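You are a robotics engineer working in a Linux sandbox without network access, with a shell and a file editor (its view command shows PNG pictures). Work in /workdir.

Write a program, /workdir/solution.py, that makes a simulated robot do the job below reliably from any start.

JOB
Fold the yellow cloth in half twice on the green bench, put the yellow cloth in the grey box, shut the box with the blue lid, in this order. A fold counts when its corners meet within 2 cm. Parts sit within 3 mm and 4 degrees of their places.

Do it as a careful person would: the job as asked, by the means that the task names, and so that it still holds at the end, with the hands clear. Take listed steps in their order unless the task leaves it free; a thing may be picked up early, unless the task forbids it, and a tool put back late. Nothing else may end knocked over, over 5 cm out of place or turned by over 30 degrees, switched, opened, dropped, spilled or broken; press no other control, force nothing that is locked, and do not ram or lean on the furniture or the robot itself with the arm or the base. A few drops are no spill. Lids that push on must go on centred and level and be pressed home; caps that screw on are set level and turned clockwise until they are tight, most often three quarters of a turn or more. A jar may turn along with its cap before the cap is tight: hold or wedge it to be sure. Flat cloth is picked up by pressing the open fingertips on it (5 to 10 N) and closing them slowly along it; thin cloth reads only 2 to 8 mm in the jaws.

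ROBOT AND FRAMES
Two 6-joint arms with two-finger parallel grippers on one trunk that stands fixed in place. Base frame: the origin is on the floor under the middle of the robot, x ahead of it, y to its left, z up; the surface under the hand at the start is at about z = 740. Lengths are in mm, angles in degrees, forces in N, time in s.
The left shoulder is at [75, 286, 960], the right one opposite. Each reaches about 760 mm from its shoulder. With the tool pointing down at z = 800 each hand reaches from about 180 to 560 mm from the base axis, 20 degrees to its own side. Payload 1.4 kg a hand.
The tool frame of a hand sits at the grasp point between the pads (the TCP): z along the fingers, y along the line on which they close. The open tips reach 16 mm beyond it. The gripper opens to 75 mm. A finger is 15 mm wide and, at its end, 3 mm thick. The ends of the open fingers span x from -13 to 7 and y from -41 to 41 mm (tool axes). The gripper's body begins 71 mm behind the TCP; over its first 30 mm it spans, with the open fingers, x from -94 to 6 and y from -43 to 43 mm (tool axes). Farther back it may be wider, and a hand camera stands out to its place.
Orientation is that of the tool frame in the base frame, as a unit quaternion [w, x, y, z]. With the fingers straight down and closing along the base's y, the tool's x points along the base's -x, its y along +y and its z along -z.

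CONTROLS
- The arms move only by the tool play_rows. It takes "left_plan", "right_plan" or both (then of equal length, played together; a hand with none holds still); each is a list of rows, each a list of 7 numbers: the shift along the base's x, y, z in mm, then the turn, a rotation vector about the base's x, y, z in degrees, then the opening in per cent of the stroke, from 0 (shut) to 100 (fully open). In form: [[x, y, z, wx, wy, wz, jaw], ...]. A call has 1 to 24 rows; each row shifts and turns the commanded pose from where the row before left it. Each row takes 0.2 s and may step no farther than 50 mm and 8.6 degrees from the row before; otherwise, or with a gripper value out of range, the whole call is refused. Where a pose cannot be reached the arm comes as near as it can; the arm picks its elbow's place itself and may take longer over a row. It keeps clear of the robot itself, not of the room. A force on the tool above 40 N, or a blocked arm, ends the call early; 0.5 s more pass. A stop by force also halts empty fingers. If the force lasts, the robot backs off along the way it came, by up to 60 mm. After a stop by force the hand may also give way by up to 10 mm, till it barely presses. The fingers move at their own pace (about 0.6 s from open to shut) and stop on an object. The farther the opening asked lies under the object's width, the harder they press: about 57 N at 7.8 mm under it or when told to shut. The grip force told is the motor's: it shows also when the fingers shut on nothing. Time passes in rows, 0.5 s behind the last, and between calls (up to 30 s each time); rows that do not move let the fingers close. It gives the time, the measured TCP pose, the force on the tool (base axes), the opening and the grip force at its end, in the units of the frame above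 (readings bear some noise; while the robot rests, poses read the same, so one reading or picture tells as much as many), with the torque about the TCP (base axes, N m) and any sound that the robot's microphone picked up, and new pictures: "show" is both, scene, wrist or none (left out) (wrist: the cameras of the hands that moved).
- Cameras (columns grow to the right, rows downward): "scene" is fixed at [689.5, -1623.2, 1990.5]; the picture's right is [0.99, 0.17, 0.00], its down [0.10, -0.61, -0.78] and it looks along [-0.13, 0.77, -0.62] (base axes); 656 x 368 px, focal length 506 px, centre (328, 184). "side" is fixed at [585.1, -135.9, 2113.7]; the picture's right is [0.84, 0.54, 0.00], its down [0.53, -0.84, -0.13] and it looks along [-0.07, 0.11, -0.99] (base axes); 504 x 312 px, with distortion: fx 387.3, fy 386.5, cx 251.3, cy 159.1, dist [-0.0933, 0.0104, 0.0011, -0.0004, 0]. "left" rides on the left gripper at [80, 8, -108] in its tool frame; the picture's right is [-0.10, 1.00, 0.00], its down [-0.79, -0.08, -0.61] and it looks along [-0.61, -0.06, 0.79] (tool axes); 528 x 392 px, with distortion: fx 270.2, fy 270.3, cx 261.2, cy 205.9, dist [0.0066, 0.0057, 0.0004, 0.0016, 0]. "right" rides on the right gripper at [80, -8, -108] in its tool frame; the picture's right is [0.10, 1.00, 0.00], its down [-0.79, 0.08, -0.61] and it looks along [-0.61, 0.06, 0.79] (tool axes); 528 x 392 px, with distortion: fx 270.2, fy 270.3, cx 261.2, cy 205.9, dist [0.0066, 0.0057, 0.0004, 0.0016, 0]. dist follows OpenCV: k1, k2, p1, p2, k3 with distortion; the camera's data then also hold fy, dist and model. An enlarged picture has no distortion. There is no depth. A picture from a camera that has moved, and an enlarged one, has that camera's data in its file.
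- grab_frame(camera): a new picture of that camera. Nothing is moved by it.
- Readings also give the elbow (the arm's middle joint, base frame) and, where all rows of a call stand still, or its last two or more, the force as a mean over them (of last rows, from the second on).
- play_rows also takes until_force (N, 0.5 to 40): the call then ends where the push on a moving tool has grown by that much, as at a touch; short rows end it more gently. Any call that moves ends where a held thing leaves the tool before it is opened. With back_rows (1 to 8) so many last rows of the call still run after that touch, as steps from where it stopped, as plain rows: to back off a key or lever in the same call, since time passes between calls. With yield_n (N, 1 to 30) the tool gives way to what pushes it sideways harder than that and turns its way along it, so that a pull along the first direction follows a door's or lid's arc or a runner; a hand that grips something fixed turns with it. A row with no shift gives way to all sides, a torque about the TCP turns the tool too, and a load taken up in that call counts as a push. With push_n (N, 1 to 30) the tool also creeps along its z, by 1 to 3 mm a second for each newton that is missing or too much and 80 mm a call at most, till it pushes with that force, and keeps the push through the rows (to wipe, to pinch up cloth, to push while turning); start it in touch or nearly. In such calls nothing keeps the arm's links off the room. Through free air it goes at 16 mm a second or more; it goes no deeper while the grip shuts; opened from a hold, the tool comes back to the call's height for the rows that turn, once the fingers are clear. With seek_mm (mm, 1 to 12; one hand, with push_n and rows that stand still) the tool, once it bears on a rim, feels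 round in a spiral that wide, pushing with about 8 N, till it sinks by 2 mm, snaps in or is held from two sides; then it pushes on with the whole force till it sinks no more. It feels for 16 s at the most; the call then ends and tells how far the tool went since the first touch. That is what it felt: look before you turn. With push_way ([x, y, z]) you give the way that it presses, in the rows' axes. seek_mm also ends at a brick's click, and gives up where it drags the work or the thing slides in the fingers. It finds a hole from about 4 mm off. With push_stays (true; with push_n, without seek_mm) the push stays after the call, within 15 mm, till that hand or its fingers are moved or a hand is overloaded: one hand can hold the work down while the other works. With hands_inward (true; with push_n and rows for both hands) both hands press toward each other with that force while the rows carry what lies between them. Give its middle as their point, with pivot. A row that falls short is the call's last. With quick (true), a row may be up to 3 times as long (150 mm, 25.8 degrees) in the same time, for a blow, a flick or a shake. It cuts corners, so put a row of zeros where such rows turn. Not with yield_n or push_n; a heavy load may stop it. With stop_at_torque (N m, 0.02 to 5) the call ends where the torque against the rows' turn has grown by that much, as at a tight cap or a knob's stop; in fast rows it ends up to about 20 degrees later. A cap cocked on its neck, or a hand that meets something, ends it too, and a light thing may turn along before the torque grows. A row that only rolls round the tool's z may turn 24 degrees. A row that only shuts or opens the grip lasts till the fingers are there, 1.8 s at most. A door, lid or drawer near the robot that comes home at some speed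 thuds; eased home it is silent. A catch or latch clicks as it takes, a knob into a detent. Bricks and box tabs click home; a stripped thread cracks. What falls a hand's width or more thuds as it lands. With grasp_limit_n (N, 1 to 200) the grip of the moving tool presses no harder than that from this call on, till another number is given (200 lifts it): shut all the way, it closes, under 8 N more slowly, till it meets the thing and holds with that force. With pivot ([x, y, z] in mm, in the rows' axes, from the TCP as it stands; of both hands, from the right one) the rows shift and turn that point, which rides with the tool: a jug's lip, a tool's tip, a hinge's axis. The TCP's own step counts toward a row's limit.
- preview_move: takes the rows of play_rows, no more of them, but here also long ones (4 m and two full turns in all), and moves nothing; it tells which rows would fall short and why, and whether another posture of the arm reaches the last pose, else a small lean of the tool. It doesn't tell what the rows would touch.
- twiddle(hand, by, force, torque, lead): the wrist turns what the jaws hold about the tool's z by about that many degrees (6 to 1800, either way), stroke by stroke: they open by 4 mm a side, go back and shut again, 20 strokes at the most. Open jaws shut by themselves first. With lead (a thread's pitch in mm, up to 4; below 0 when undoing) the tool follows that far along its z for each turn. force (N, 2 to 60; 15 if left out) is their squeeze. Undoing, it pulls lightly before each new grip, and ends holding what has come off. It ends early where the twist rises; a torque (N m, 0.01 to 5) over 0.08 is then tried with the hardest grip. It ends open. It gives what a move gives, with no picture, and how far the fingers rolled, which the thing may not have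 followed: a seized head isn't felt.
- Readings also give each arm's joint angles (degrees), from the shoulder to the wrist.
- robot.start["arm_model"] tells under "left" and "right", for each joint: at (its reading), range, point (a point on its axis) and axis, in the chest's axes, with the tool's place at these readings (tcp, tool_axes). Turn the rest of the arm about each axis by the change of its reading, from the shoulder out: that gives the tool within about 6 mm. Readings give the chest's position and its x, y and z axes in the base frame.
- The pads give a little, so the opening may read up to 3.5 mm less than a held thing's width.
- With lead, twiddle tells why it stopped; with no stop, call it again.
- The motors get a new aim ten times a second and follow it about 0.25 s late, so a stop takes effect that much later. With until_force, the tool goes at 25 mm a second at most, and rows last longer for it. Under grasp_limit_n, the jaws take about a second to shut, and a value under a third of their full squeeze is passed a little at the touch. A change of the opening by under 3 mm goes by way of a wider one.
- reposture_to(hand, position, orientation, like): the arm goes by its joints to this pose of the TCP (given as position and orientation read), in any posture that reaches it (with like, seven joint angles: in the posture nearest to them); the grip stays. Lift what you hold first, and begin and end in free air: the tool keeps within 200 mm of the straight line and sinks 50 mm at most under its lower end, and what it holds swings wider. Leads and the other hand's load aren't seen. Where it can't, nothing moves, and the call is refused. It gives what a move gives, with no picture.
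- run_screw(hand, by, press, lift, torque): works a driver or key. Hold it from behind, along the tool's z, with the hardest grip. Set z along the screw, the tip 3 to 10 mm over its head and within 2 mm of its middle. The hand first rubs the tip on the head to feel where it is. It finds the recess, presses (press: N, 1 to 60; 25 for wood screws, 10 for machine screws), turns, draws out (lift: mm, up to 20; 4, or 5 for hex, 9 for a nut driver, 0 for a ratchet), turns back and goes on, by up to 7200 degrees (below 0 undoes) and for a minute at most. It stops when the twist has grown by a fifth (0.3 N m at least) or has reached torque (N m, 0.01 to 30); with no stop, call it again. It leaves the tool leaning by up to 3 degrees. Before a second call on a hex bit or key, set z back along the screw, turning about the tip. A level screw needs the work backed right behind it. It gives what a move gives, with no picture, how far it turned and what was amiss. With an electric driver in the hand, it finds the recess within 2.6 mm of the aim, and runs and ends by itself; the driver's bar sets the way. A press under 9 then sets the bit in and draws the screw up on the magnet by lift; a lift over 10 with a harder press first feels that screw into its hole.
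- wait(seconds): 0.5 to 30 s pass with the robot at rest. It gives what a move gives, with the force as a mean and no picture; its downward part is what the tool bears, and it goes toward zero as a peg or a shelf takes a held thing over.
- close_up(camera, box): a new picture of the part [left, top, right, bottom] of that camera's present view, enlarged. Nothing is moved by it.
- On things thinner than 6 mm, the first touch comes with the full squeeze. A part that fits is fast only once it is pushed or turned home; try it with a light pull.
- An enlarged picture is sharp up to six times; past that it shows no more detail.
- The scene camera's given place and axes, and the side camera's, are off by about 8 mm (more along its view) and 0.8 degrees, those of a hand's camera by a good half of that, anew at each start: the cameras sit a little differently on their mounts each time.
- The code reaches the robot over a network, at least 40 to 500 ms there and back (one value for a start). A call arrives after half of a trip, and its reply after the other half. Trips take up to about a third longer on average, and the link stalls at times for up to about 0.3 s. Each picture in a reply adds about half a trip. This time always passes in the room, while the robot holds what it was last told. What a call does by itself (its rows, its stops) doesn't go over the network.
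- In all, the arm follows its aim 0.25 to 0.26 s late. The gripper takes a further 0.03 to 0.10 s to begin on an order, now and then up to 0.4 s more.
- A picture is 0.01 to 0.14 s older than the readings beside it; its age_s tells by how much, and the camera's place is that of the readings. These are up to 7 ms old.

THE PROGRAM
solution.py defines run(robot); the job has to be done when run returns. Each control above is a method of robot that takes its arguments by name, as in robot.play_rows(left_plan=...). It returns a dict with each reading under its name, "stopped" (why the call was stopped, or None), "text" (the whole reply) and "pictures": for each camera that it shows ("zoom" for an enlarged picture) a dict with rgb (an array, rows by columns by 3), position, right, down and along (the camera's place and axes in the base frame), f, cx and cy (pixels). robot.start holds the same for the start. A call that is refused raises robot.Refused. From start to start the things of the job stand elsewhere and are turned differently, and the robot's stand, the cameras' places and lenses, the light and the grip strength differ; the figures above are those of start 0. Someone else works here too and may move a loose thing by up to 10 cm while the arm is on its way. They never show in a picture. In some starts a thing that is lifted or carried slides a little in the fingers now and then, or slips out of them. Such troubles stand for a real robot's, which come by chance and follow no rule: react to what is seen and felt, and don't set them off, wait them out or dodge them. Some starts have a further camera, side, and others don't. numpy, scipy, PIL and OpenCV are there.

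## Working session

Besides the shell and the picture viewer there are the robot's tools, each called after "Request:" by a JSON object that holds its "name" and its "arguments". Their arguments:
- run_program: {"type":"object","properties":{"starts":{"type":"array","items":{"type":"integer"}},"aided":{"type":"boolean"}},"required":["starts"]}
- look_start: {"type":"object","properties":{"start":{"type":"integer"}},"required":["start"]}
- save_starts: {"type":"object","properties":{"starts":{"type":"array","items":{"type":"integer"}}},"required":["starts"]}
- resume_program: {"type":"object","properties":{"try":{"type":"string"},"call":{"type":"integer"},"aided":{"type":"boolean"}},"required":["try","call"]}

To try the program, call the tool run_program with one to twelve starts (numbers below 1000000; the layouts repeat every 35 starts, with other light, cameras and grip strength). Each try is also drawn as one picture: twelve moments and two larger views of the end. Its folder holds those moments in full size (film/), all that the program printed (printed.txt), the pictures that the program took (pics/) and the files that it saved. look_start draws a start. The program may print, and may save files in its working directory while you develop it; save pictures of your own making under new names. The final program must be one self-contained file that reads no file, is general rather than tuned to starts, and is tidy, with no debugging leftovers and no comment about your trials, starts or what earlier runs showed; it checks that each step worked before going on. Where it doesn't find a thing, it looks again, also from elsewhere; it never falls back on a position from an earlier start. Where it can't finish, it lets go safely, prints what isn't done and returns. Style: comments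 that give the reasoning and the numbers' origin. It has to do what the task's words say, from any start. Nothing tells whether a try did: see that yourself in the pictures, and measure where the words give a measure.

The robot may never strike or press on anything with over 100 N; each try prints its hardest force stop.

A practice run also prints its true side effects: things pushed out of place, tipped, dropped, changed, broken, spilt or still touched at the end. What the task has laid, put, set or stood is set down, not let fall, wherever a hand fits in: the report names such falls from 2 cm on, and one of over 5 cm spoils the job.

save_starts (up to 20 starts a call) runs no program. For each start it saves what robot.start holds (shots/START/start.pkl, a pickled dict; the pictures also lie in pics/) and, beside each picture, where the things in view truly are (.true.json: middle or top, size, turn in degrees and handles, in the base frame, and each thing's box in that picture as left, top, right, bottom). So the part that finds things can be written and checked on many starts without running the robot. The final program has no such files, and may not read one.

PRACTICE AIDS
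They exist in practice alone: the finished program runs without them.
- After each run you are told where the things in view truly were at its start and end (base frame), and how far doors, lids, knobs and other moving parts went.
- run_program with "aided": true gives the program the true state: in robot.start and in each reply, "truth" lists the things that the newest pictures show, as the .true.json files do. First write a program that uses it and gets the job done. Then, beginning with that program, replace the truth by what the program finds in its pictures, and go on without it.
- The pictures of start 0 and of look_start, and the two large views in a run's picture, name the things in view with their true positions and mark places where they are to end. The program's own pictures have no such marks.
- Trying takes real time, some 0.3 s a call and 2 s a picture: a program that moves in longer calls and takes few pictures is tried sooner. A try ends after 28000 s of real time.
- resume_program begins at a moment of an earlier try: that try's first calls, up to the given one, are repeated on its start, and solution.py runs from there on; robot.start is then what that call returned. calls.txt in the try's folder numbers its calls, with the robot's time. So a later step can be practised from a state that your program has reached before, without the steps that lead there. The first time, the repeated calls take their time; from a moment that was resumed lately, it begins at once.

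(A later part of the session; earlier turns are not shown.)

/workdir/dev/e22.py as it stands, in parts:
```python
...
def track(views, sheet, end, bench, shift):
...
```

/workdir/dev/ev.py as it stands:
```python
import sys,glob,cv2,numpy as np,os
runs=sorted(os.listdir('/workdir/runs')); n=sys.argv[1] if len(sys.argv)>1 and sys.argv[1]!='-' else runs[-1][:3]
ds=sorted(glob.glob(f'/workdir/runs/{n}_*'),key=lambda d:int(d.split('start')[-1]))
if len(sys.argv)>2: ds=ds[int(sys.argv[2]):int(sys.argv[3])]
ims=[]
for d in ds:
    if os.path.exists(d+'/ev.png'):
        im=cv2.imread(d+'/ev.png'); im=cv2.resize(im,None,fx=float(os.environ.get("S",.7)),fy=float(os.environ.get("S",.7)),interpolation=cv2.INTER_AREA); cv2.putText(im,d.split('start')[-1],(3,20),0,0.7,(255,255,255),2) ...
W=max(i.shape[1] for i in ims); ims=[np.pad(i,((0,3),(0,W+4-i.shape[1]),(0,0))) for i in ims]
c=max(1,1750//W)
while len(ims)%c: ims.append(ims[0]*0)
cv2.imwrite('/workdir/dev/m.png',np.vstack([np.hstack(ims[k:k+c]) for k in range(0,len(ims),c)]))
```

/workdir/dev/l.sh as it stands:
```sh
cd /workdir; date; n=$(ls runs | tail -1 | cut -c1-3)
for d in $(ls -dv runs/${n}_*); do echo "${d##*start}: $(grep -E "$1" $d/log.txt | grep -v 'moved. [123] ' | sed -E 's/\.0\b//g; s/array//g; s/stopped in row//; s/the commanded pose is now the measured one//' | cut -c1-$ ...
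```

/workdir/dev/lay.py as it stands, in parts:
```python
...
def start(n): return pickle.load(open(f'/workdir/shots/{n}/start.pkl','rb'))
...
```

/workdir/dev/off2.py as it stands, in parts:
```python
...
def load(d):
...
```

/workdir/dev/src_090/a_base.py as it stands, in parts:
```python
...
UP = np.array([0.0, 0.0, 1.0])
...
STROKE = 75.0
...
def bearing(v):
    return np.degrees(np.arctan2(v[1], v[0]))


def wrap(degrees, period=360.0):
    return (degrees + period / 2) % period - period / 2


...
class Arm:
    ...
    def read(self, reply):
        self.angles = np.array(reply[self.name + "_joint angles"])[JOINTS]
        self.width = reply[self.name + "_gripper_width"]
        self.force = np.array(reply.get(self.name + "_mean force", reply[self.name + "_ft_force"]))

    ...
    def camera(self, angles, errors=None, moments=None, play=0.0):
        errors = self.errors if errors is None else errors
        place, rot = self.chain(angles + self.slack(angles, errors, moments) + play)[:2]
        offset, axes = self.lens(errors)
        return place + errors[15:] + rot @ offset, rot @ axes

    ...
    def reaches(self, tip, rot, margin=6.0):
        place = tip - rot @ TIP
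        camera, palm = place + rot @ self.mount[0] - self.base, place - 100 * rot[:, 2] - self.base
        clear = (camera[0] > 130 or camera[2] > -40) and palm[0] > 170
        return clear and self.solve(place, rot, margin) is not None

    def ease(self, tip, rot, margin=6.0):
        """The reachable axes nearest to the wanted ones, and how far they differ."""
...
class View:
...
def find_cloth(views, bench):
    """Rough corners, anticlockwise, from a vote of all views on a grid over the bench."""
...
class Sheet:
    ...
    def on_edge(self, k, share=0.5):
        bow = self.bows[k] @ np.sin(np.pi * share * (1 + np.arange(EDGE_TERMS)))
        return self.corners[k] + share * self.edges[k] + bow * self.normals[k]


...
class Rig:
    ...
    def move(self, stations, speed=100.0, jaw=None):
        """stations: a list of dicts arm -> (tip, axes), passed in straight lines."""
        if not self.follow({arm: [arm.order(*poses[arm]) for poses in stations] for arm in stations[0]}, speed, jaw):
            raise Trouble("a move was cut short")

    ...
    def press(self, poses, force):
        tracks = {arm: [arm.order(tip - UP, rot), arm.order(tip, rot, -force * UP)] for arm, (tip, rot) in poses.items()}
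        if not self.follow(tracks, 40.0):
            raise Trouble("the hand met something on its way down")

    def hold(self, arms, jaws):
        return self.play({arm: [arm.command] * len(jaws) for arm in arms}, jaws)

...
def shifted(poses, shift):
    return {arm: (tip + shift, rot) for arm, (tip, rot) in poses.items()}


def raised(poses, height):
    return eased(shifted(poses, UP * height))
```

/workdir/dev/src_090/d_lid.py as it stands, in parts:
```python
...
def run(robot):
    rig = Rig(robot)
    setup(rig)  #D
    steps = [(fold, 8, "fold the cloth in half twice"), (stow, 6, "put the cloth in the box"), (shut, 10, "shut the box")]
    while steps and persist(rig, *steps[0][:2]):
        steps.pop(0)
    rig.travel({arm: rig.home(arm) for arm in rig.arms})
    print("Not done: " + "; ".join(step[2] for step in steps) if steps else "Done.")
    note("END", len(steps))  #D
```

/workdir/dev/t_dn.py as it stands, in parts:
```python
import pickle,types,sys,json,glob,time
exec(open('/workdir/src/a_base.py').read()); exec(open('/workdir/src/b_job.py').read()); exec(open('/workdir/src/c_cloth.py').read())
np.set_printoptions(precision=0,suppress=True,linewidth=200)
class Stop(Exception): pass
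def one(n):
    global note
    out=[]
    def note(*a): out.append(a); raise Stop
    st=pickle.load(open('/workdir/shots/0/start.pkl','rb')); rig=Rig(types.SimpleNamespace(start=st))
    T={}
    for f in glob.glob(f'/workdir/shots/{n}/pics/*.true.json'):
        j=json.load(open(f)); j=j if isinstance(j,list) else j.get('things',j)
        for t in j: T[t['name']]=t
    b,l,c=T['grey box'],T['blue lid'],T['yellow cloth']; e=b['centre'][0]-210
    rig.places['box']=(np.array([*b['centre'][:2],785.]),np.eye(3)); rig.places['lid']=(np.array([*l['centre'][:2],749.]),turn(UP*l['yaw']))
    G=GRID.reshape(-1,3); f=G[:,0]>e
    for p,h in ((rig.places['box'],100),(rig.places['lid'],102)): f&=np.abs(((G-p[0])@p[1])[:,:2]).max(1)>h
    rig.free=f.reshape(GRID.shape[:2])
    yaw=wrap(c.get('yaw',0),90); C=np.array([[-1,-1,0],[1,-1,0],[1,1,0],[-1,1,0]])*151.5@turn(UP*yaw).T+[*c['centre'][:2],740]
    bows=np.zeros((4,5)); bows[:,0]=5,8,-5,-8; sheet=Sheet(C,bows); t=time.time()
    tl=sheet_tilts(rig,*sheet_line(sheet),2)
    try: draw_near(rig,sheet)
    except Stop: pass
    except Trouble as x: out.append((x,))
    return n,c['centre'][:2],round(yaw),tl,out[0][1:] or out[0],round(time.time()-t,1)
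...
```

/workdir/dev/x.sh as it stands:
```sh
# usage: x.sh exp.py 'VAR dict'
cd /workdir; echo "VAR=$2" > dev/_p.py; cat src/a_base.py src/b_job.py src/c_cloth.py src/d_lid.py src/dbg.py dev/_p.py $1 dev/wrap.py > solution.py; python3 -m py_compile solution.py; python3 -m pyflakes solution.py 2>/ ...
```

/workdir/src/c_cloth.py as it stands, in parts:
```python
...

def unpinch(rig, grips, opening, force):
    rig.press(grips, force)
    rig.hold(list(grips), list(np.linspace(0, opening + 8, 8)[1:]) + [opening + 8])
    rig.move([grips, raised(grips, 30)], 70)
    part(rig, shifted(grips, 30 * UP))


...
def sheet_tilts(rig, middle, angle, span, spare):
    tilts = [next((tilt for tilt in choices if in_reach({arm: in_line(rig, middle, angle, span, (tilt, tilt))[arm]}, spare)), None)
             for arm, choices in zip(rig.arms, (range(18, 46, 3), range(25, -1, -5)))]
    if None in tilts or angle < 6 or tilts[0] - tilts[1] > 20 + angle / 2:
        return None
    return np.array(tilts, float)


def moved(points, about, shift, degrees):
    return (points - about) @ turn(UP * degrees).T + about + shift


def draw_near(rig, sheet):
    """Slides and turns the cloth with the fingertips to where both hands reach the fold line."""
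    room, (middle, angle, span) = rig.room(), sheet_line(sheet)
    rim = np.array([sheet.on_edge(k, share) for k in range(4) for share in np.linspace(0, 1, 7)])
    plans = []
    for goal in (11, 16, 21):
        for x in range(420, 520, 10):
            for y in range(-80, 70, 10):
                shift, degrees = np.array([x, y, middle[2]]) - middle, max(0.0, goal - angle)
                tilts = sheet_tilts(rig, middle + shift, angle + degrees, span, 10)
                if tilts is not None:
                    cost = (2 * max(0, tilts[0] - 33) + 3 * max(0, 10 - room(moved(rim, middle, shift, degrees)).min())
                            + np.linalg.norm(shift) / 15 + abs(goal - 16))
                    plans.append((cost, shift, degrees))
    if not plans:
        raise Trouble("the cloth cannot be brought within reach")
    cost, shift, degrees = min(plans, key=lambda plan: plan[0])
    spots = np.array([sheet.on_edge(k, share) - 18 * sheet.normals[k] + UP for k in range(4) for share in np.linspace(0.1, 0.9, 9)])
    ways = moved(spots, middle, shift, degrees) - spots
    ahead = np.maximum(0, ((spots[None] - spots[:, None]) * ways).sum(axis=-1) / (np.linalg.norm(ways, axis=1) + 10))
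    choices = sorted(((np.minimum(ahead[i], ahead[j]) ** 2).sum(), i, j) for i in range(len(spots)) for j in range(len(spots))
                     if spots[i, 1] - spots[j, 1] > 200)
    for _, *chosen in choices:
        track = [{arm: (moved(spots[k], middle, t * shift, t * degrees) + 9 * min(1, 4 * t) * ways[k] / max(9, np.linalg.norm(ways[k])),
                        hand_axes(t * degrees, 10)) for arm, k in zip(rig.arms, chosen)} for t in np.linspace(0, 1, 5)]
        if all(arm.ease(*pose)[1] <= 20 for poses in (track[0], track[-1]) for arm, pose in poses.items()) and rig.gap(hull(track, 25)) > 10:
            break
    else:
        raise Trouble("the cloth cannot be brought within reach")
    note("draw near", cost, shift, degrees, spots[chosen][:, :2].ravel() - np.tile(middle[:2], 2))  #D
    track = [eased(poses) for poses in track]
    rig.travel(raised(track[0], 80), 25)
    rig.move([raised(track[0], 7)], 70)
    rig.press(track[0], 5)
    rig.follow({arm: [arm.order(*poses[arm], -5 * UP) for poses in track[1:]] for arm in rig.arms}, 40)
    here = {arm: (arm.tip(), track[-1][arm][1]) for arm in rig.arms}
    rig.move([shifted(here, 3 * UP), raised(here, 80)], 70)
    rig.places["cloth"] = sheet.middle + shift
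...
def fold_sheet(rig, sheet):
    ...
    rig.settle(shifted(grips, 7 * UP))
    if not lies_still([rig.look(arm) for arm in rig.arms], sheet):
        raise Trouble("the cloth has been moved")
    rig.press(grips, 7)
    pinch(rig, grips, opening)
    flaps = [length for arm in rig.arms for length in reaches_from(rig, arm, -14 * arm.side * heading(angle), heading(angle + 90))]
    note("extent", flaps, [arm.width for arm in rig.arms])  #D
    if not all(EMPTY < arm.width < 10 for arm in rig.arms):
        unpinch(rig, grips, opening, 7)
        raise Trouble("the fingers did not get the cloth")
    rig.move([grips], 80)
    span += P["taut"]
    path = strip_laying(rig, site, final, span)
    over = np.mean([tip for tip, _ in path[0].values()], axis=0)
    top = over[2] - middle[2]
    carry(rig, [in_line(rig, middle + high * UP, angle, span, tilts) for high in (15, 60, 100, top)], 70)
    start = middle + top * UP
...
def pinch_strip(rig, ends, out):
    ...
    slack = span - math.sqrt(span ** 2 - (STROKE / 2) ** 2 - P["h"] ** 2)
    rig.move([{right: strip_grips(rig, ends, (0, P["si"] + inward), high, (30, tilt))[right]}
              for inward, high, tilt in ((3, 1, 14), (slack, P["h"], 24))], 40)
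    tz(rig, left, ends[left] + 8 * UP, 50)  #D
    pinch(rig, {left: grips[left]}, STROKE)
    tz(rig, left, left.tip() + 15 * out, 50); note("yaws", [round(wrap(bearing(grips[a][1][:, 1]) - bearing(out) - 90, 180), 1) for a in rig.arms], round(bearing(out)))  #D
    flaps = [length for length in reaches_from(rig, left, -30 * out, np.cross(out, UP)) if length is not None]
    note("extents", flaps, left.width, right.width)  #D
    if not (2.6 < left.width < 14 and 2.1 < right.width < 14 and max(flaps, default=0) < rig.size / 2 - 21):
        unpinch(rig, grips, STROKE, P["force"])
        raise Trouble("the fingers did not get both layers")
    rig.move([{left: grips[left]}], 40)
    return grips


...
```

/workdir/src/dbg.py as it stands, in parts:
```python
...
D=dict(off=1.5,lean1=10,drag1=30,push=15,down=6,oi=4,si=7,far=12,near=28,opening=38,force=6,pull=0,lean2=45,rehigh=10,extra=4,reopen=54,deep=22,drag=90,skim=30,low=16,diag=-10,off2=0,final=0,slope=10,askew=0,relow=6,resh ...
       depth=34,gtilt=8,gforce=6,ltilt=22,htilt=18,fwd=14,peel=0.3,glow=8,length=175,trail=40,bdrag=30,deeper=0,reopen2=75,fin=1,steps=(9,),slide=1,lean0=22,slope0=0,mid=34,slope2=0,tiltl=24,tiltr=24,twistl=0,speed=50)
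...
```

```bash
cd /workdir && python3 - <<'E'
import re
s=open('src/a_base.py').read()
s=s.replace("""        camera, palm = place + rot @ self.mount[0] - self.base, place - 100 * rot[:, 2] - self.base
        clear = (camera[0] > 130 or camera[2] > -40) and palm[0] > 170
""","""        camera, palm = place + rot @ self.mount[0] - self.base, place - 160 * rot[:, 2]
        clear = (camera[0] > 130 or camera[2] > -40) and palm[0] > (252 if abs(palm[1]) < 200 else 225)
""")
open('src/a_base.py','w').write(s)
s=open('src/c_cloth.py').read()
old=s[s.index("    spots = np.array([sheet.on_edge(k, share) - 18"):s.index("    for _, *chosen in choices:")]
new='''    spots = np.array([sheet.on_edge(k, share) - 18 * sheet.normals[k] + UP for k in range(4) for share in np.linspace(0.1, 0.9, 7)])
    ways = moved(spots, middle, shift, degrees) - spots
    choices = sorted((rucking(spots, ways, spots[i], spots[j]), i, j) for i in range(len(spots)) for j in range(len(spots))
                     if spots[i, 1] - spots[j, 1] > 170)
'''
s=s.replace(old,new)
s=s.replace('''def draw_near(rig, sheet):''','''def rucking(points, ways, a, b):
    """Cloth follows a pull and rucks under a push: how much of the points' ways is not a pull toward a or b."""
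    shares = np.linspace(0.02, 0.98, 25)[:, None, None]
    pulls = a + shares * (b - a) - points
    lengths, speeds = np.linalg.norm(pulls, axis=-1), np.linalg.norm(ways, axis=-1)
    along = np.clip((pulls * ways).sum(axis=-1) / (lengths * speeds + 1e-6), 0, 1).max(axis=0)
    return ((1 - along ** 2) * lengths.min(axis=0) * speeds / (speeds + 10)).sum()


def draw_near(rig, sheet):''')
s=s.replace("arm.ease(*pose)[1] <= 20 for poses in (track[0], track[-1])","arm.ease(*pose)[1] <= 30 for poses in (track[0], track[-1])")
s=s.replace('''    for _, *chosen in choices:''','''    for ruck, *chosen in choices:''').replace('note("draw near", cost,','note("draw near", cost, ruck, choices[0][0],')
s=s.replace('''    rig.press(grips, force)
    rig.hold(list(grips), list(np.linspace(0, opening + 8, 8)[1:]) + [opening + 8])
    rig.move([grips, raised(grips, 30)], 70)
''','''    rig.move([shifted(grips, 5 * UP)], 40)
    rig.hold(list(grips), list(np.linspace(0, opening, 8)[1:]) + [opening])
    rig.move([raised(grips, 30)], 70)
''').replace("def unpinch(rig, grips, opening, force)","def unpinch(rig, grips, opening)").replace("unpinch(rig, grips, opening, 7)","unpinch(rig, grips, opening)").replace('unpinch(rig, grips, STROKE, P["force"])','unpinch(rig, grips, STROKE)')
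s=s.replace("2.6 < left.width < 14 and 2.1 < right.width < 14 and max(flaps, default=0) < rig.size / 2 - 21","2.4 < left.width < 14 and 1.5 < right.width < 14 and max(flaps, default=0) < rig.size / 2 - 14")
s=s.replace("for goal in (11, 16, 21):","for goal in (13, 18, 23):").replace("abs(goal - 16))","abs(goal - 18))")
s=s.replace("range(25, -1, -5)","range(20, -1, -4)")
open('src/c_cloth.py','w').write(s)
t=open('dev/t_dn.py').read()
t=t.replace("yaw=wrap(c.get('yaw',0),90);","s2=pickle.load(open(f'/workdir/shots/{n}/start.pkl','rb')); cc=find_cloth([View(p) for k,p in s2['pictures'].items() if k in('scene','side')],740.); yaw=wrap(bearing(cc[1]-cc[0]),90);")
open('dev/t_dn.py','w').write(t)
E
python3 dev/t_dn.py
```

```text
(0, [379.0, -26.0], 0, None, ((2.4449494427856333), (560.9833678066814), (560.9833678066814), ([33., 16.,  0.]), (18.0), ([ 113.,  132.,   73., -137.])), 3.0)
(1, [479.0, -72.0], -3, None, ((14.80405752007985), (624.5454872390496), (624.5454872390496), ([-47.,  32.,   0.]), (15.642542750049031), ([ -83.,  134., -144., -115.])), 3.3)
(2, [447.0, -26.0], -9, None, ((1.0105603226066195), (682.3550056683124), (682.3550056683124), ([-15.,  -3.,   0.]), (26.880652160709488), ([ 132.,  113., -148., -113.])), 3.0)
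(3, [392.0, 21.0], -3, None, ((1.3345908623260287), (717.791693921699), (717.791693921699), ([20., -1.,  0.]), (20.815552472828006), ([ 134.,  115., -136., -129.])), 3.3)
(4, [375.0, 2.0], -12, None, ((2.4787123165004), (614.6130188401459), (614.6130188401459), ([37., -0.,  0.]), (30.154939396526917), ([ 151.,   92., -116., -115.])), 3.3)
(5, [485.0, -31.0], -4, None, ((20.80638106114197), (653.4400550027763), (590.6425062204188), ([ 7., 42.,  0.]), (21.632943281139156), ([-121.,  140.,  125.,  -89.])), 3.2)
(6, [558.0, -131.0], -1, None, ((83.66020507869332), (805.6611865293096), (805.6611865293096), ([-86., 101.,   0.]), (13.90937806350774), ([  -6.,  129., -137.,  -79.])), 2.7)
(7, [515.0, -38.0], 0, None, ((47.563526798517444), (782.3770757796874), (734.7239212636863), ([-33.,  18.,   0.]), (18.0), ([-129.,  132.,  113., -135.])), 3.6)
(8, [514.0, -42.0], -8, None, ((21.71203562910937), (572.7526794640044), (572.7526794640044), ([-32.,  63.,   0.]), (20.594644846637603), ([-111.,  148.,  126.,  -58.])), 3.4)
(9, [396.0, -46.0], -1, None, ((2.6389312700696164), (662.8507256556935), (662.8507256556935), ([16., 36.,  0.]), (19.468806314961427), ([-126.,  135.,  132.,  -44.])), 3.4)
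(10, [380.0, -56.0], -4, None, ((2.1796218103072547), (658.706100637293), (658.706100637293), ([32.,  7.,  0.]), (22.26788953551636), ([ 137.,  111.,  -99., -130.])), 2.2)
(11, [448.0, -67.0], 6, None, ((2.4565839541346777), (625.7493761416238), (625.7493761416238), ([-26.,  26.,   0.]), (11.945807262814592), ([-142.,  118.,  139.,  -67.])), 3.9)
(12, [458.0, -19.0], -9, None, ((1.2630331854556396), (678.7343254395595), (678.7343254395595), ([-16.,  10.,   0.]), (27.46232683866216), ([ 133.,  112., -157.,  -97.])), 3.4)
(13, [426.0, -17.0], -2, None, ((1.1715339685965886), (723.4054272551575), (723.4054272551575), ([16.,  7.,  0.]), (19.847611594087052), ([ 132.,  117., -133., -131.])), 2.8)
(14, [416.0, -40.0], -11, None, ((0.27682995163696356), (658.2500682154651), (658.2500682154651), ([-4.,  2.,  0.]), (29.309924357510436), ([ 137.,  107., -153., -107.])), 3.6)
(15, [434.0, -15.0], 0, None, ((0.6289320754704402), (748.6728443091216), (748.6728443091216), ([8., 5., 0.]), (18.0), ([ 128.,  121., -129., -135.])), 2.7)
(16, [424.0, -136.0], -7, None, ((5.85588494609346), (542.6353372425206), (542.6353372425206), ([-12.,  87.,   0.]), (25.35238226925799), ([-111.,  147.,  127.,  -57.])), 3.3)
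(17, [499.0, -89.0], 0, None, ((126.74515488778945), (1015.1783916286628), (735.6924766917745), ([  3., 139.,   0.]), (13.0), ([ 128.,  121., -136.,  -81.])), 3.2)
(18, [547.0, -85.0], -1, None, ((130.22882398358036), (220.57287481161748), (220.57287481161748), ([-95.,  35.,   0.]), (13.954843989000436), ([-127.,  134., -141., -119.])), 2.5)
(19, [464.0, -10.0], 0, None, ((9.818482933224708), (833.6691217515465), (730.0626868279127), ([18., 70.,  0.]), (13.0), ([ 113.,  132., -134.,  -40.])), 3.3)
(20, [449.0, 33.0], -3, None, ((0.26545271483528393), (734.3186561707694), (734.3186561707694), ([ 3., -3.,  0.]), (20.81555271457856), ([ 134.,  115., -136., -129.])), 3.3)
(21, [493.0, -42.0], -5, None, ((3.944746244037869), (647.3172320935523), (647.3172320935523), ([-41.,  43.,   0.]), (22.969743157971685), ([-128.,  133.,  129.,  -52.])), 3.3)
(22, [412.0, -37.0], 14, ([27.,  8.]), ((0.33182034866066384), (576.8115672876103), (560.363561080977), ([ 0., -5.,  0.]), (3.7354892174375554), ([  94.,  149.,  -92., -163.])), 3.6)
(23, [369.0, -37.0], 8, None, ((2.8857247542841438), (257.94946027804303), (257.94946027804303), ([43., -4.,  0.]), (9.634114445149901), ([ 109.,  139.,  132., -117.])), 2.4)
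(24, [454.0, -19.0], -1, None, ((1.0075481150232068), (755.0390161721128), (755.0390161721128), ([-12.,   9.,   0.]), (19.363929050381444), ([ 116.,  129., -142., -118.])), 3.2)
(25, [417.0, -14.0], -2, None, ((1.6907339063553328), (696.7901992971897), (696.7901992971897), ([25.,  4.,  0.]), (19.73570133314237), ([ 132.,  117.,  -93., -134.])), 3.1)
(26, [469.0, -140.0], -2, None, ((129.60074643499797), (625.1630396510959), (625.1630396510959), ([-17.,  90.,   0.]), (15.009554659561266), ([-124.,  136.,  131.,  -45.])), 2.0)
(27, [583.0, 47.0], 5, None, ((122.87599598416963), (99.41389070403162), (99.41389070403162), ([-81.,   2.,   0.]), (7.559670679050644), ([-141.,  119., -116., -147.])), 2.5)
(28, [524.0, 39.0], 0, None, ((119.11611338252152), (743.1242711292816), (743.1242711292816), ([-22.,  11.,   0.]), (13.0), ([  73.,  130., -139., -121.])), 3.1)
(29, [447.0, -70.0], 5, None, ((2.565672636274596), (608.8947108003714), (608.8947108003714), ([-25.,  29.,   0.]), (12.882686247076965), ([-140.,  120.,  138.,  -69.])), 2.6)
(30, [489.0, -28.0], 0, None, ((3.0933620688320485), (723.3188533840157), (723.3188533840157), ([-37.,  28.,   0.]), (18.0), ([-129.,  132.,  128., -121.])), 3.6)
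(31, [427.0, -10.0], 6, None, ((5.795571295076472), (639.5699201361872), (639.5699201361872), ([  5., -11.,   0.]), (7.143986414571041), ([-144.,   66.,  126., -123.])), 2.8)
(32, [478.0, -69.0], 15, None, ((9.425237895431069), (606.191121375014), (606.191121375014), ([-36.,  37.,   0.]), (2.962184911506421), ([  75.,  157., -129.,  -35.])), 2.0)
(33, [400.0, 29.0], -5, None, ((2.8042272802275456), (554.5401011248766), (554.5401011248766), ([42.,  2.,  0.]), (22.927106914914457), ([ 138.,  110.,  -20., -137.])), 2.4)
(34, [455.0, -25.0], -7, None, ((86.69739386858627), (721.7290746885684), (689.0374199163331), ([17., -4.,  0.]), (24.911231366324294), ([-112.,  147.,  112., -136.])), 3.3)
```

```bash
cd /workdir && python3 - <<'E'
s=open('src/c_cloth.py').read()
s=s.replace('''    cost, shift, degrees = min(plans, key=lambda plan: plan[0])
''','''    cost, shift, degrees = min(plans, key=lambda plan: plan[0])
    if np.linalg.norm(shift) > 22:
        degrees = min(degrees, np.linalg.norm(shift) / 7)
''')
open('src/c_cloth.py','w').write(s)
s=open('src/d_lid.py').read()
s=s.replace("(fold, 8,","(fold, 12,")
open('src/d_lid.py','w').write(s)
E
cat > dev/e.py <<'E'
def let_go(rig): raise Done
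D.update(only2=1,evs=1)
_tz=tz
def tz(rig,arm,C=None,mm=42,n=[0]):
    n[0]+=1
    if n[0]%2==0: _tz(rig,arm,C,mm)
E
bash dev/x.sh dev/e.py "{'all':dict(i=10),2:dict(i=8),12:dict(i=8),22:dict(i=8),3:dict(i=8),13:dict(i=13),14:dict(i=13),23:dict(i=13),4:dict(i=13)}"
```

```text
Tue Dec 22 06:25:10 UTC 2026
```

Request:
{"name": "run_program", "arguments": {"starts": [1,2,3,4,8,9,10,12,13,14,22,23], "aided": true}}

```text
start 1: the program ran to its end; ended at 163 s after 94 calls; force stops 0; side effects: none; picture: runs/094_start1/film.png
truly, at the start (base frame, mm): yellow cloth middle [479.0, -72.0, 741.0]; green bench top [599.0, -50.0, 740.0], turned -90.0 degrees; box top [450.0, -370.0, 744.0], turned -90.0 degrees; blue lid middle [436.0, 246.0, 758.0], turned 1.0 degrees; grey box middle [450.0, -370.0, 762.0], turned -90.0 degrees
truly, at the end (base frame, mm): yellow cloth middle [443.0, -75.0, 744.0]; green bench top [599.0, -50.0, 740.0], turned -90.0 degrees; box top [450.0, -370.0, 744.0], turned -90.0 degrees; blue lid middle [436.0, 246.0, 758.0], turned 1.0 degrees; grey box middle [450.0, -370.0, 762.0], turned -90.0 degrees
fold: the fingers did not get both layers

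start 2: the program ran to its end; ended at 87 s after 86 calls; force stops 0; side effects: gc cloth is still touched; picture: runs/094_start2/film.png
truly, at the start (base frame, mm): yellow cloth middle [447.0, -26.0, 741.0]; green bench top [549.0, -50.0, 740.0], turned -90.0 degrees; box top [400.0, -370.0, 744.0], turned -90.0 degrees; blue lid middle [412.0, 326.0, 758.0], turned -103.0 degrees; grey box middle [400.0, -370.0, 762.0], turned -90.0 degrees
truly, at the end (base frame, mm): yellow cloth middle [419.0, -34.0, 748.0]; green bench top [549.0, -50.0, 740.0], turned -90.0 degrees; box top [400.0, -370.0, 744.0], turned -90.0 degrees; blue lid middle [412.0, 326.0, 758.0], turned -103.0 degrees; grey box middle [400.0, -370.0, 762.0], turned -90.0 degrees
fold: there is no room to lay the cloth

start 3: the program ran to its end; ended at 196 s after 108 calls; force stops 0; side effects: none; picture: runs/094_start3/film.png
truly, at the start (base frame, mm): yellow cloth middle [392.0, 21.0, 741.0]; green bench top [549.0, 0.0, 740.0], turned -90.0 degrees; box top [400.0, -320.0, 744.0], turned -90.0 degrees; blue lid middle [432.0, 356.0, 758.0], turned 54.0 degrees; grey box middle [400.0, -320.0, 762.0], turned -90.0 degrees
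truly, at the end (base frame, mm): yellow cloth middle [452.0, 9.0, 745.0]; green bench top [549.0, 0.0, 740.0], turned -90.0 degrees; box top [400.0, -320.0, 744.0], turned -90.0 degrees; blue lid middle [432.0, 356.0, 758.0], turned 54.0 degrees; grey box middle [400.0, -320.0, 762.0], turned -90.0 degrees

start 4: the program ran to its end; ended at 87 s after 59 calls; force stops 0; side effects: none; picture: runs/094_start4/film.png
truly, at the start (base frame, mm): yellow cloth middle [375.0, 2.0, 741.0]; green bench top [549.0, 0.0, 740.0], turned -90.0 degrees; box top [400.0, -320.0, 744.0], turned -90.0 degrees; blue lid middle [519.0, 420.0, 758.0], turned 106.0 degrees; grey box middle [400.0, -320.0, 762.0], turned -90.0 degrees
truly, at the end (base frame, mm): yellow cloth middle [444.0, -4.0, 742.0]; green bench top [549.0, 0.0, 740.0], turned -90.0 degrees; box top [400.0, -320.0, 744.0], turned -90.0 degrees; blue lid middle [519.0, 420.0, 758.0], turned 106.0 degrees; grey box middle [400.0, -320.0, 762.0], turned -90.0 degrees
fold: the fingers did not get the cloth

start 8: the program ran to its end; ended at 174 s after 108 calls; force stops 0; side effects: none; picture: runs/094_start8/film.png
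truly, at the start (base frame, mm): yellow cloth middle [514.0, -42.0, 741.0]; green bench top [649.0, -50.0, 740.0], turned -90.0 degrees; box top [500.0, -370.0, 744.0], turned -90.0 degrees; blue lid middle [570.0, 317.0, 758.0], turned 94.0 degrees; grey box middle [500.0, -370.0, 762.0], turned -90.0 degrees
truly, at the end (base frame, mm): yellow cloth middle [466.0, -8.0, 746.0]; green bench top [649.0, -50.0, 740.0], turned -90.0 degrees; box top [500.0, -370.0, 744.0], turned -90.0 degrees; blue lid middle [570.0, 317.0, 758.0], turned 94.0 degrees; grey box middle [500.0, -370.0, 762.0], turned -90.0 degrees

start 9: the program ran to its end; ended at 182 s after 104 calls; force stops 0; side effects: none; picture: runs/094_start9/film.png
truly, at the start (base frame, mm): yellow cloth middle [396.0, -46.0, 741.0]; green bench top [549.0, 0.0, 740.0], turned -90.0 degrees; box top [400.0, -320.0, 744.0], turned -90.0 degrees; blue lid middle [459.0, 301.0, 758.0], turned -161.0 degrees; grey box middle [400.0, -320.0, 762.0], turned -90.0 degrees
truly, at the end (base frame, mm): yellow cloth middle [444.0, 3.0, 747.0]; green bench top [549.0, 0.0, 740.0], turned -90.0 degrees; box top [400.0, -320.0, 744.0], turned -90.0 degrees; blue lid middle [459.0, 301.0, 758.0], turned -161.0 degrees; grey box middle [400.0, -320.0, 762.0], turned -90.0 degrees

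start 10: the program ran to its end; ended at 209 s after 106 calls; force stops 0; side effects: none; picture: runs/094_start10/film.png
truly, at the start (base frame, mm): yellow cloth middle [380.0, -56.0, 741.0]; green bench top [549.0, -50.0, 740.0], turned -90.0 degrees; box top [400.0, -370.0, 744.0], turned -90.0 degrees; blue lid middle [454.0, 301.0, 758.0], turned 178.0 degrees; grey box middle [400.0, -370.0, 762.0], turned -90.0 degrees
truly, at the end (base frame, mm): yellow cloth middle [448.0, -24.0, 744.0]; green bench top [549.0, -50.0, 740.0], turned -90.0 degrees; box top [400.0, -370.0, 744.0], turned -90.0 degrees; blue lid middle [454.0, 301.0, 758.0], turned 178.0 degrees; grey box middle [400.0, -370.0, 762.0], turned -90.0 degrees

start 12: the program ran to its end; ended at 164 s after 98 calls; force stops 0; side effects: none; picture: runs/094_start12/film.png
truly, at the start (base frame, mm): yellow cloth middle [458.0, -19.0, 741.0]; green bench top [599.0, 0.0, 740.0], turned -90.0 degrees; box top [450.0, -320.0, 744.0], turned -90.0 degrees; blue lid middle [472.0, 371.0, 758.0], turned 111.0 degrees; grey box middle [450.0, -320.0, 762.0], turned -90.0 degrees
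truly, at the end (base frame, mm): yellow cloth middle [454.0, 7.0, 746.0]; green bench top [599.0, 0.0, 740.0], turned -90.0 degrees; box top [450.0, -320.0, 744.0], turned -90.0 degrees; blue lid middle [472.0, 371.0, 758.0], turned 111.0 degrees; grey box middle [450.0, -320.0, 762.0], turned -90.0 degrees

start 13: the program ran to its end; ended at 306 s after 172 calls; force stops 0; side effects: none; picture: runs/094_start13/film.png
truly, at the start (base frame, mm): yellow cloth middle [426.0, -17.0, 741.0]; green bench top [599.0, 0.0, 740.0], turned -90.0 degrees; box top [450.0, -320.0, 744.0], turned -90.0 degrees; blue lid middle [504.0, 355.0, 758.0], turned 124.0 degrees; grey box middle [450.0, -320.0, 762.0], turned -90.0 degrees
truly, at the end (base frame, mm): yellow cloth middle [456.0, -19.0, 745.0]; green bench top [599.0, 0.0, 740.0], turned -90.0 degrees; box top [416.0, -378.0, 744.0], turned -85.0 degrees; blue lid middle [504.0, 355.0, 758.0], turned 124.0 degrees; grey box middle [416.0, -378.0, 762.0], turned -85.0 degrees

start 14: the program ran to its end; ended at 344 s after 84 calls; force stops 0; side effects: none; picture: runs/094_start14/film.png
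truly, at the start (base frame, mm): yellow cloth middle [416.0, -40.0, 741.0]; green bench top [549.0, -50.0, 740.0], turned -90.0 degrees; box top [400.0, -370.0, 744.0], turned -90.0 degrees; blue lid middle [440.0, 389.0, 758.0], turned -97.0 degrees; grey box middle [400.0, -370.0, 762.0], turned -90.0 degrees
truly, at the end (base frame, mm): yellow cloth middle [449.0, 0.0, 746.0]; green bench top [549.0, -50.0, 740.0], turned -90.0 degrees; box top [400.0, -370.0, 744.0], turned -90.0 degrees; blue lid middle [440.0, 389.0, 758.0], turned -97.0 degrees; grey box middle [400.0, -370.0, 762.0], turned -90.0 degrees
fold: the fingers did not get both layers

start 22: the program ran to its end; ended at 155 s after 89 calls; force stops 0; side effects: none; picture: runs/094_start22/film.png
truly, at the start (base frame, mm): yellow cloth middle [412.0, -37.0, 741.0]; green bench top [549.0, -50.0, 740.0], turned -90.0 degrees; box top [400.0, -370.0, 744.0], turned -90.0 degrees; blue lid middle [371.0, 266.0, 758.0], turned 139.0 degrees; grey box middle [400.0, -370.0, 762.0], turned -90.0 degrees
truly, at the end (base frame, mm): yellow cloth middle [446.0, -30.0, 746.0]; green bench top [549.0, -50.0, 740.0], turned -90.0 degrees; box top [400.0, -370.0, 744.0], turned -90.0 degrees; blue lid middle [371.0, 266.0, 758.0], turned 139.0 degrees; grey box middle [400.0, -370.0, 762.0], turned -90.0 degrees

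start 23: the program ran to its end; ended at 190 s after 100 calls; force stops 0; side effects: none; picture: runs/094_start23/film.png
truly, at the start (base frame, mm): yellow cloth middle [369.0, -37.0, 741.0]; green bench top [549.0, -50.0, 740.0], turned -90.0 degrees; box top [400.0, -370.0, 744.0], turned -90.0 degrees; blue lid middle [507.0, 324.0, 758.0], turned 144.0 degrees; grey box middle [400.0, -370.0, 762.0], turned -90.0 degrees
truly, at the end (base frame, mm): yellow cloth middle [450.0, -27.0, 745.0]; green bench top [549.0, -50.0, 740.0], turned -90.0 degrees; box top [400.0, -370.0, 744.0], turned -90.0 degrees; blue lid middle [507.0, 324.0, 758.0], turned 144.0 degrees; grey box middle [400.0, -370.0, 762.0], turned -90.0 degrees
```

```bash
cd /workdir && W=130 bash dev/l.sh 'TROUBLE|^extent|draw near|^tilts|STOPPED|^stalled|preview|moved.*grey'; S=.66 python3 dev/ev.py - 0 6
```

```text
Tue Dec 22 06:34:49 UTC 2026
1: draw near 11.18 435.07 435.07 [-43.6  30.8   0. ] 7.63 [-124.4  137.7 -144.2 -112.6]|draw near 11.84 724.64 724.64 [ 6.5 10.8  0. ] 8.96 [-137.2  121.2  131.7  -73.2]|tilts [452.4 -33.9 740.3] 11.22 [36. 20.]|extent [126, 126, 130, 113] [2.3, 2.1]|stalled [44.6]|stalled [44.6]|extents [142, 127] 44.6 2.8|TROUBLE fold the fingers did not get both layers|
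2: draw near 0.22 649.78 649.78 [-1.5 -2.9  0. ] 27.45 [-118.9  142.4   92.9 -150.2]|STOPPED 37.3 ["left hand short: row 9 (row 9: the arm would meet the robot's body; short by 5 mm and 2 degrees)"] [24.5, 25.4]|draw near 0.29 729.97 729.97 [-3.4 -2.6  0. ] 15.48 [-140.7  115.4  119.9 -128.6]|STOPPED 54.1 ["left hand short: row 3 (row 3: the arm would meet the robot's body; short by 8 mm and 1 degrees)"] [24.5, 25.4]|draw near 0.33 686.63 686.63 [-4.9 -1.1  0. ] 19.99 [-132.5  126.3  112.3 -138.1]|STOPPED 64.9 ['right hand short: row 4 (row 4: joint 4 at its end (1 is at the shoulder); short by 11 mm and 8 degre'] [25.5, 24.9|STOPPED 75.9 ['left hand short: row 2 (row 2: joint 4 at its end (1 is at the shoulder); short by 8 mm and 0 degrees'] [25.5, 24.8|tilts [428.2 -41.  741.6] 7.38 [24. 20.]|STOPPED 83.5 ['left hand short: row 11 (row 11: the arm would meet the other arm; short by 16 mm and 6 degrees)'] [36.1, 35.7]|preview left hand would fall short: row 2 (row 2: the arm would meet the other arm; short by 10 mm and 2 degrees; another posture |preview left hand would fall short: row 2 (row 2: the arm would meet the other arm; short by 10 mm and 2 degrees; another posture |preview left hand would fall short: row 2, 3 (row 2: the arm would meet the other arm; short by 14 mm and 3 degrees; another postu|preview left hand would fall short: row 1, 2, 3 (row 1: the arm would meet the other arm; short by 106 mm and 30 degrees; another |preview left hand would fall short: row 2, 3 (row 2: the arm would meet the other arm; short by 16 mm and 4 degrees; another postu|preview left hand would fall short: row 2, 3 (row 2: the arm would meet the other arm; short by 12 mm and 3 degrees; another postu|preview left hand would fall short: row 2, 3 (row 2: the arm would meet the other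 arm; short by 13 mm and 3 degrees; another postu|preview left hand would fall short: row 1, 2, 3 (row 1: the arm would meet the other arm; short by 134 mm and 36 degrees; another |preview left hand would fall short: row 2, 3 (row 2: the arm would meet the other arm; short by 16 mm and 4 degrees; another postu|preview left hand would fall short: row 1, 2, 3 (row 1: the arm would meet the other arm; short by 93 mm and 27 degrees; another p|preview left hand would fall short: row 2, 3 (row 2: the arm would meet the other arm; short by 24 mm and 6 degrees; another postu|preview left hand would fall short: row 3 (row 3: the arm would meet the other arm; short by 114 mm and 3 degrees; another posture|preview left hand would fall short: row 3 (row 3: the arm would meet the other arm; short by 111 mm and 3 degrees; another posture|preview left hand would fall short: row 2, 3 (row 2: the arm would meet the other arm; short by 3 mm and 1 degrees; another postur|preview left hand would fall short: row 2, 3 (row 2: the arm would meet the other arm; short by 22 mm and 5 degrees; another postu|preview left hand would fall short: row 1, 2, 3 (row 1: the arm would meet the other arm; short by 121 mm and 34 degrees; another |preview left hand would fall short: row 2, 3 (row 2: the arm would meet the other arm; short by 5 mm and 1 degrees; another postur|preview left hand would fall short: row 1 (row 1: the arm would meet the other arm; short by 105 mm and 25 degrees; another postur|preview left hand would fall short: row 1, 3 (row 1: the arm would meet the other arm; short by 21 mm and 5 degrees; another postu|preview left hand would fall short: row 2, 3 (row 2: the arm would meet the other arm; short by 6 mm and 2 degrees; another postur|preview left hand would fall short: row 2, 3 (row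 2: the arm would meet the other arm; short by 15 mm and 4 degrees; another postu|preview left hand would fall short: row 1, 2 (row 1: the arm would meet the other arm; short by 128 mm and 36 degrees; another pos|preview left hand would fall short: row 1, 2 (row 1: the arm would meet the other arm; short by 88 mm and 24 degrees; another post|preview left hand would fall short: row 2, 3 (row 2: the arm would meet the other arm; short by 9 mm and 2 degrees; another postur|preview left hand would fall short: row 2, 3 (row 2: the arm would meet the other arm; short by 10 mm and 3 degrees; another postu|preview right hand would fall short: row 1 (row 1: the arm would meet the other arm; short by 112 mm and 54 degrees; another postu|preview left hand would fall short: row 2, 3 (row 2: the arm would meet the other arm; short by 7 mm and 2 degrees; another postur|preview left hand would fall short: row 3 (row 3: the arm would meet the other arm; short by 94 mm and 2 degrees; another posture |preview left hand would fall short: row 2, 3 (row 2: the arm would meet the other arm; short by 4 mm and 1 degrees; another postur|preview left hand would fall short: row 2, 3 (row 2: the arm would meet the other arm; short by 4 mm and 1 degrees; another postur|TROUBLE fold there is no room to lay the cloth|
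3: draw near 1.77 116.01 116.01 [26.3 -3.7  0. ] 3.8 [ 130.3  113.7  108.7 -138.6]|draw near 0.74 736.59 736.59 [11.1  0.4  0. ] 17.33 [-129.7  128.7  126.1 -118.9]|tilts [417.7  18.9 741.4] 13.66 [18. 12.]|STOPPED 83 ["right hand short: row 4 (row 4: the arm would meet the robot's body; short by 3 mm and 1 degrees)"] [36.1, 36.2]|extent [None, None, 131, 132] [2.1, 2]|extents [124, 113] 3.2 3|
4: draw near 2.94 89.88 89.88 [43.9 -4.2  0. ] 6.3 [ 149.    87.7   94.9 -147.6]|draw near 0.79 643.08 643.08 [11.3 -3.3  0. ] 26.67 [-108.3  148.4  107.1 -137.9]|tilts [419.    1.2 740.9] 14.64 [21. 12.]|STOPPED 75 ["right hand short: row 2 (row 2: the arm would meet the robot's body; short by 6 mm and 0 degrees)"] [35.5, 35.4]|extent [135, None, None, 143] [2.6, 0]|TROUBLE fold the fingers did not get the cloth|
8: draw near 9.43 632.42 632.42 [-27.7  63.7   0. ] 9.93 [-114.8  145.6  123.4  -56.8]|draw near 0.28 707.3 707.3 [-2.2  3.5  0. ] 16.57 [-132.7  125.4  119.6 -128.9]|tilts [494.4  14.  742. ] 16.53 [33. 20.]|extent [120, 100, None, 130] [2, 2.1]|extents [116, 109] 3.6 3.1|
9: draw near 1.93 591.6 591.6 [19.4 21.4  0. ] 4.13 [ -5.7 128.7 128.3 -45.9]|draw near 0.64 691.38 691.38 [8.2 5.  0. ] 20.21 [-125.8  134.1  123.4 -125.1]|tilts [418.4 -24.5 740.7] 14.73 [27.  8.]|extent [None, None, None, 131] [2.1, 2.1]|extents [130, 115] 8.7 2.9|
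10: draw near 2.45 90.09 90.09 [36.5  3.7  0. ] 5.24 [ 133.2  111.3  118.3 -130.6]|draw near 0.63 728.93 728.93 [9.4 1.7 0. ] 17.76 [-129.5  130.2  127.1 -120.2]|tilts [416.2 -48.8 740.6] 13.31 [30.  8.]|extent [130, None, 133, 130] [2.6, 1.8]|extents [117, 113] 4 3|
12: draw near 0.8 647.19 647.19 [-11.5  -3.4   0. ] 28.06 [-117.3  143.8   91.1 -151.2]|STOPPED 40.6 ["left hand short: row 15 (row 15: the arm would meet the robot's body; short by 5 mm and 1 degrees)"] [24.9, 24.8]|tilts [449.7 -25.5 741.5] 14.71 [33. 20.]|extent [127, None, 129, 123] [2.6, 3.5]|extents [134, 113] 3.4 3.4|
13: draw near 0.68 722.27 722.27 [10.2 -0.7  0. ] 20.63 [-126.7  136.3  121.5 -126.9]|STOPPED 40.8 ["left hand short: row 3 (row 3: the arm would meet the robot's body; short by 6 mm and 1 degrees)"] [24.9, 24.7]|draw near 1.42 654.79 654.79 [21.2  1.8  0. ] 25.68 [-113.7  147.3  106.2 -137.2]|STOPPED 60 ["left hand short: row 4 (row 4: the arm would meet the robot's body; short by 7 mm and 2 degrees)"] [24.6, 25]|  [moved] 39 64.2 grey box [416, -378, 762] -85|STOPPED 67.9 ['right hand short: row 14 (row 14: joint 4 at its end (1 is at the shoulder); short by 8 mm and 3 degr'] [74.6, 74.7|draw near 10.12 636.1 636.1 [20.9 23.9  0. ] 4.53 [-35.6 134.8 119.5 -56.8]|draw near 2.24 657.98 657.98 [ 6.3 -6.9  0. ] 21.89 [-121.1  138.4  110.2 -139.4]|STOPPED 96.8 ["left hand short: row 5 (row 5: the arm would meet the robot's body; short by 7 mm and 2 degrees)"] [24.9, 25.2]|draw near 0.6 694.93 694.93 [8.9 1.3 0. ] 19.01 [-127.4  132.7  122.5 -121.8]|STOPPED 114.6 ["left hand short: row 3 (row 3: the arm would meet the robot's body; short by 3 mm and 1 degrees)"] [25.4, 24.7]|draw near 1.89 520.09 520.09 [21.5 18.3  0. ] 4.04 [  82.2  119.1  112.2 -135.1]|STOPPED 126.8 ['right hand short: row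 4 (row 4: joint 4 at its end (1 is at the shoulder); short by 6 mm and 4 degree'] [25, 24.7]|STOPPED 141.2 ['left hand short: row 18 (row 18: joint 4 at its end (1 is at the shoulder); short by 7 mm and 0 degre'] [25, 24.7]|draw near 1.53 272.31 272.31 [18.9 12.8  0. ] 3.27 [ 111.5  123.9  125.8 -118.3]|draw near 1.03 743.84 743.84 [14.3 -5.6  0. ] 14.66 [-136.7  122.4  123.5 -124.1]|STOPPED 172.8 ["left hand short: row 8 (row 8: the arm would meet the robot's body; short by 6 mm and 2 degrees)"] [24.5, 25]|tilts [457.7 -24.7 741.5] 13.66 [30. 20.]|extent [129, 111, 130, 128] [2.4, 3.2]|STOPPED 261.6 [' 8 (left hand): the held thing left the tool; '] [31.5]|extents [130, 128] 3.2 2.6|
14: draw near 0.05 632.41 632.18 [-0.5 -0.5  0. ] 29.26 [-104.9  153.6   88.  -153.4]|tilts [416.7 -39.6 741. ] 13.82 [27.  8.]|extent [None, None, 131, 130] [2, 2.2]|STOPPED 113.7 [' 12 (right hand): the held thing left the tool; '] [6]|stalled [71.3]|stalled [71.3]|extents [159, 137] 71.3 2.8|TROUBLE fold the fingers did not get both layers|
22: tilts [415.5 -37.  740.8] 15.55 [24.  8.]|extent [None, None, 132, 128] [2.1, 2.7]|STOPPED 99.5 [' 10 (right hand): the held thing left the tool; '] [17.9]|extents [121, 114] 3.9 4.8|
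23: draw near 3.4 164.96 164.96 [50.8 -4.   0. ] 7.28 [ 110.5  133.   129.6 -119.4]|tilts [404.7 -39.4 741. ] 12.14 [21.  0.]|STOPPED 73.5 [' 6 (left hand): the held thing left the tool; '] [6, 5.2]|extent [135, 107, 131, 133] [1.4, 2]|extents [117, 113] 4.7 3|
```

View /workdir/dev/m.png

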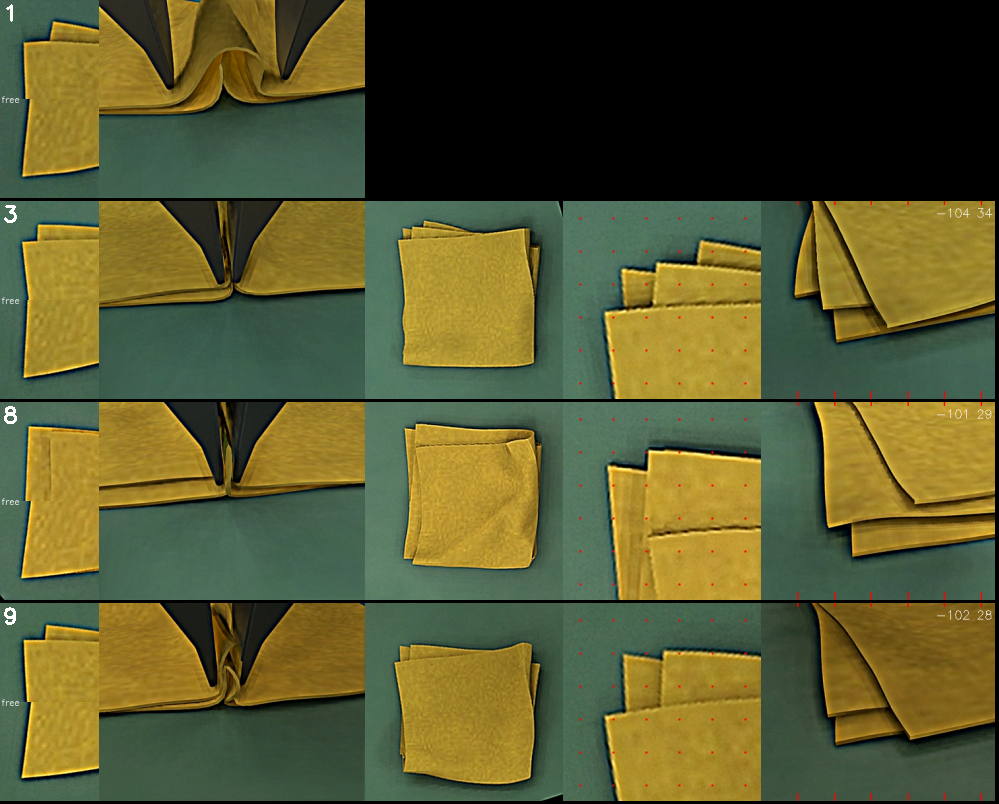

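```bash
cd /workdir && S=.66 python3 dev/ev.py - 6 12
```

```text
(no output)
```

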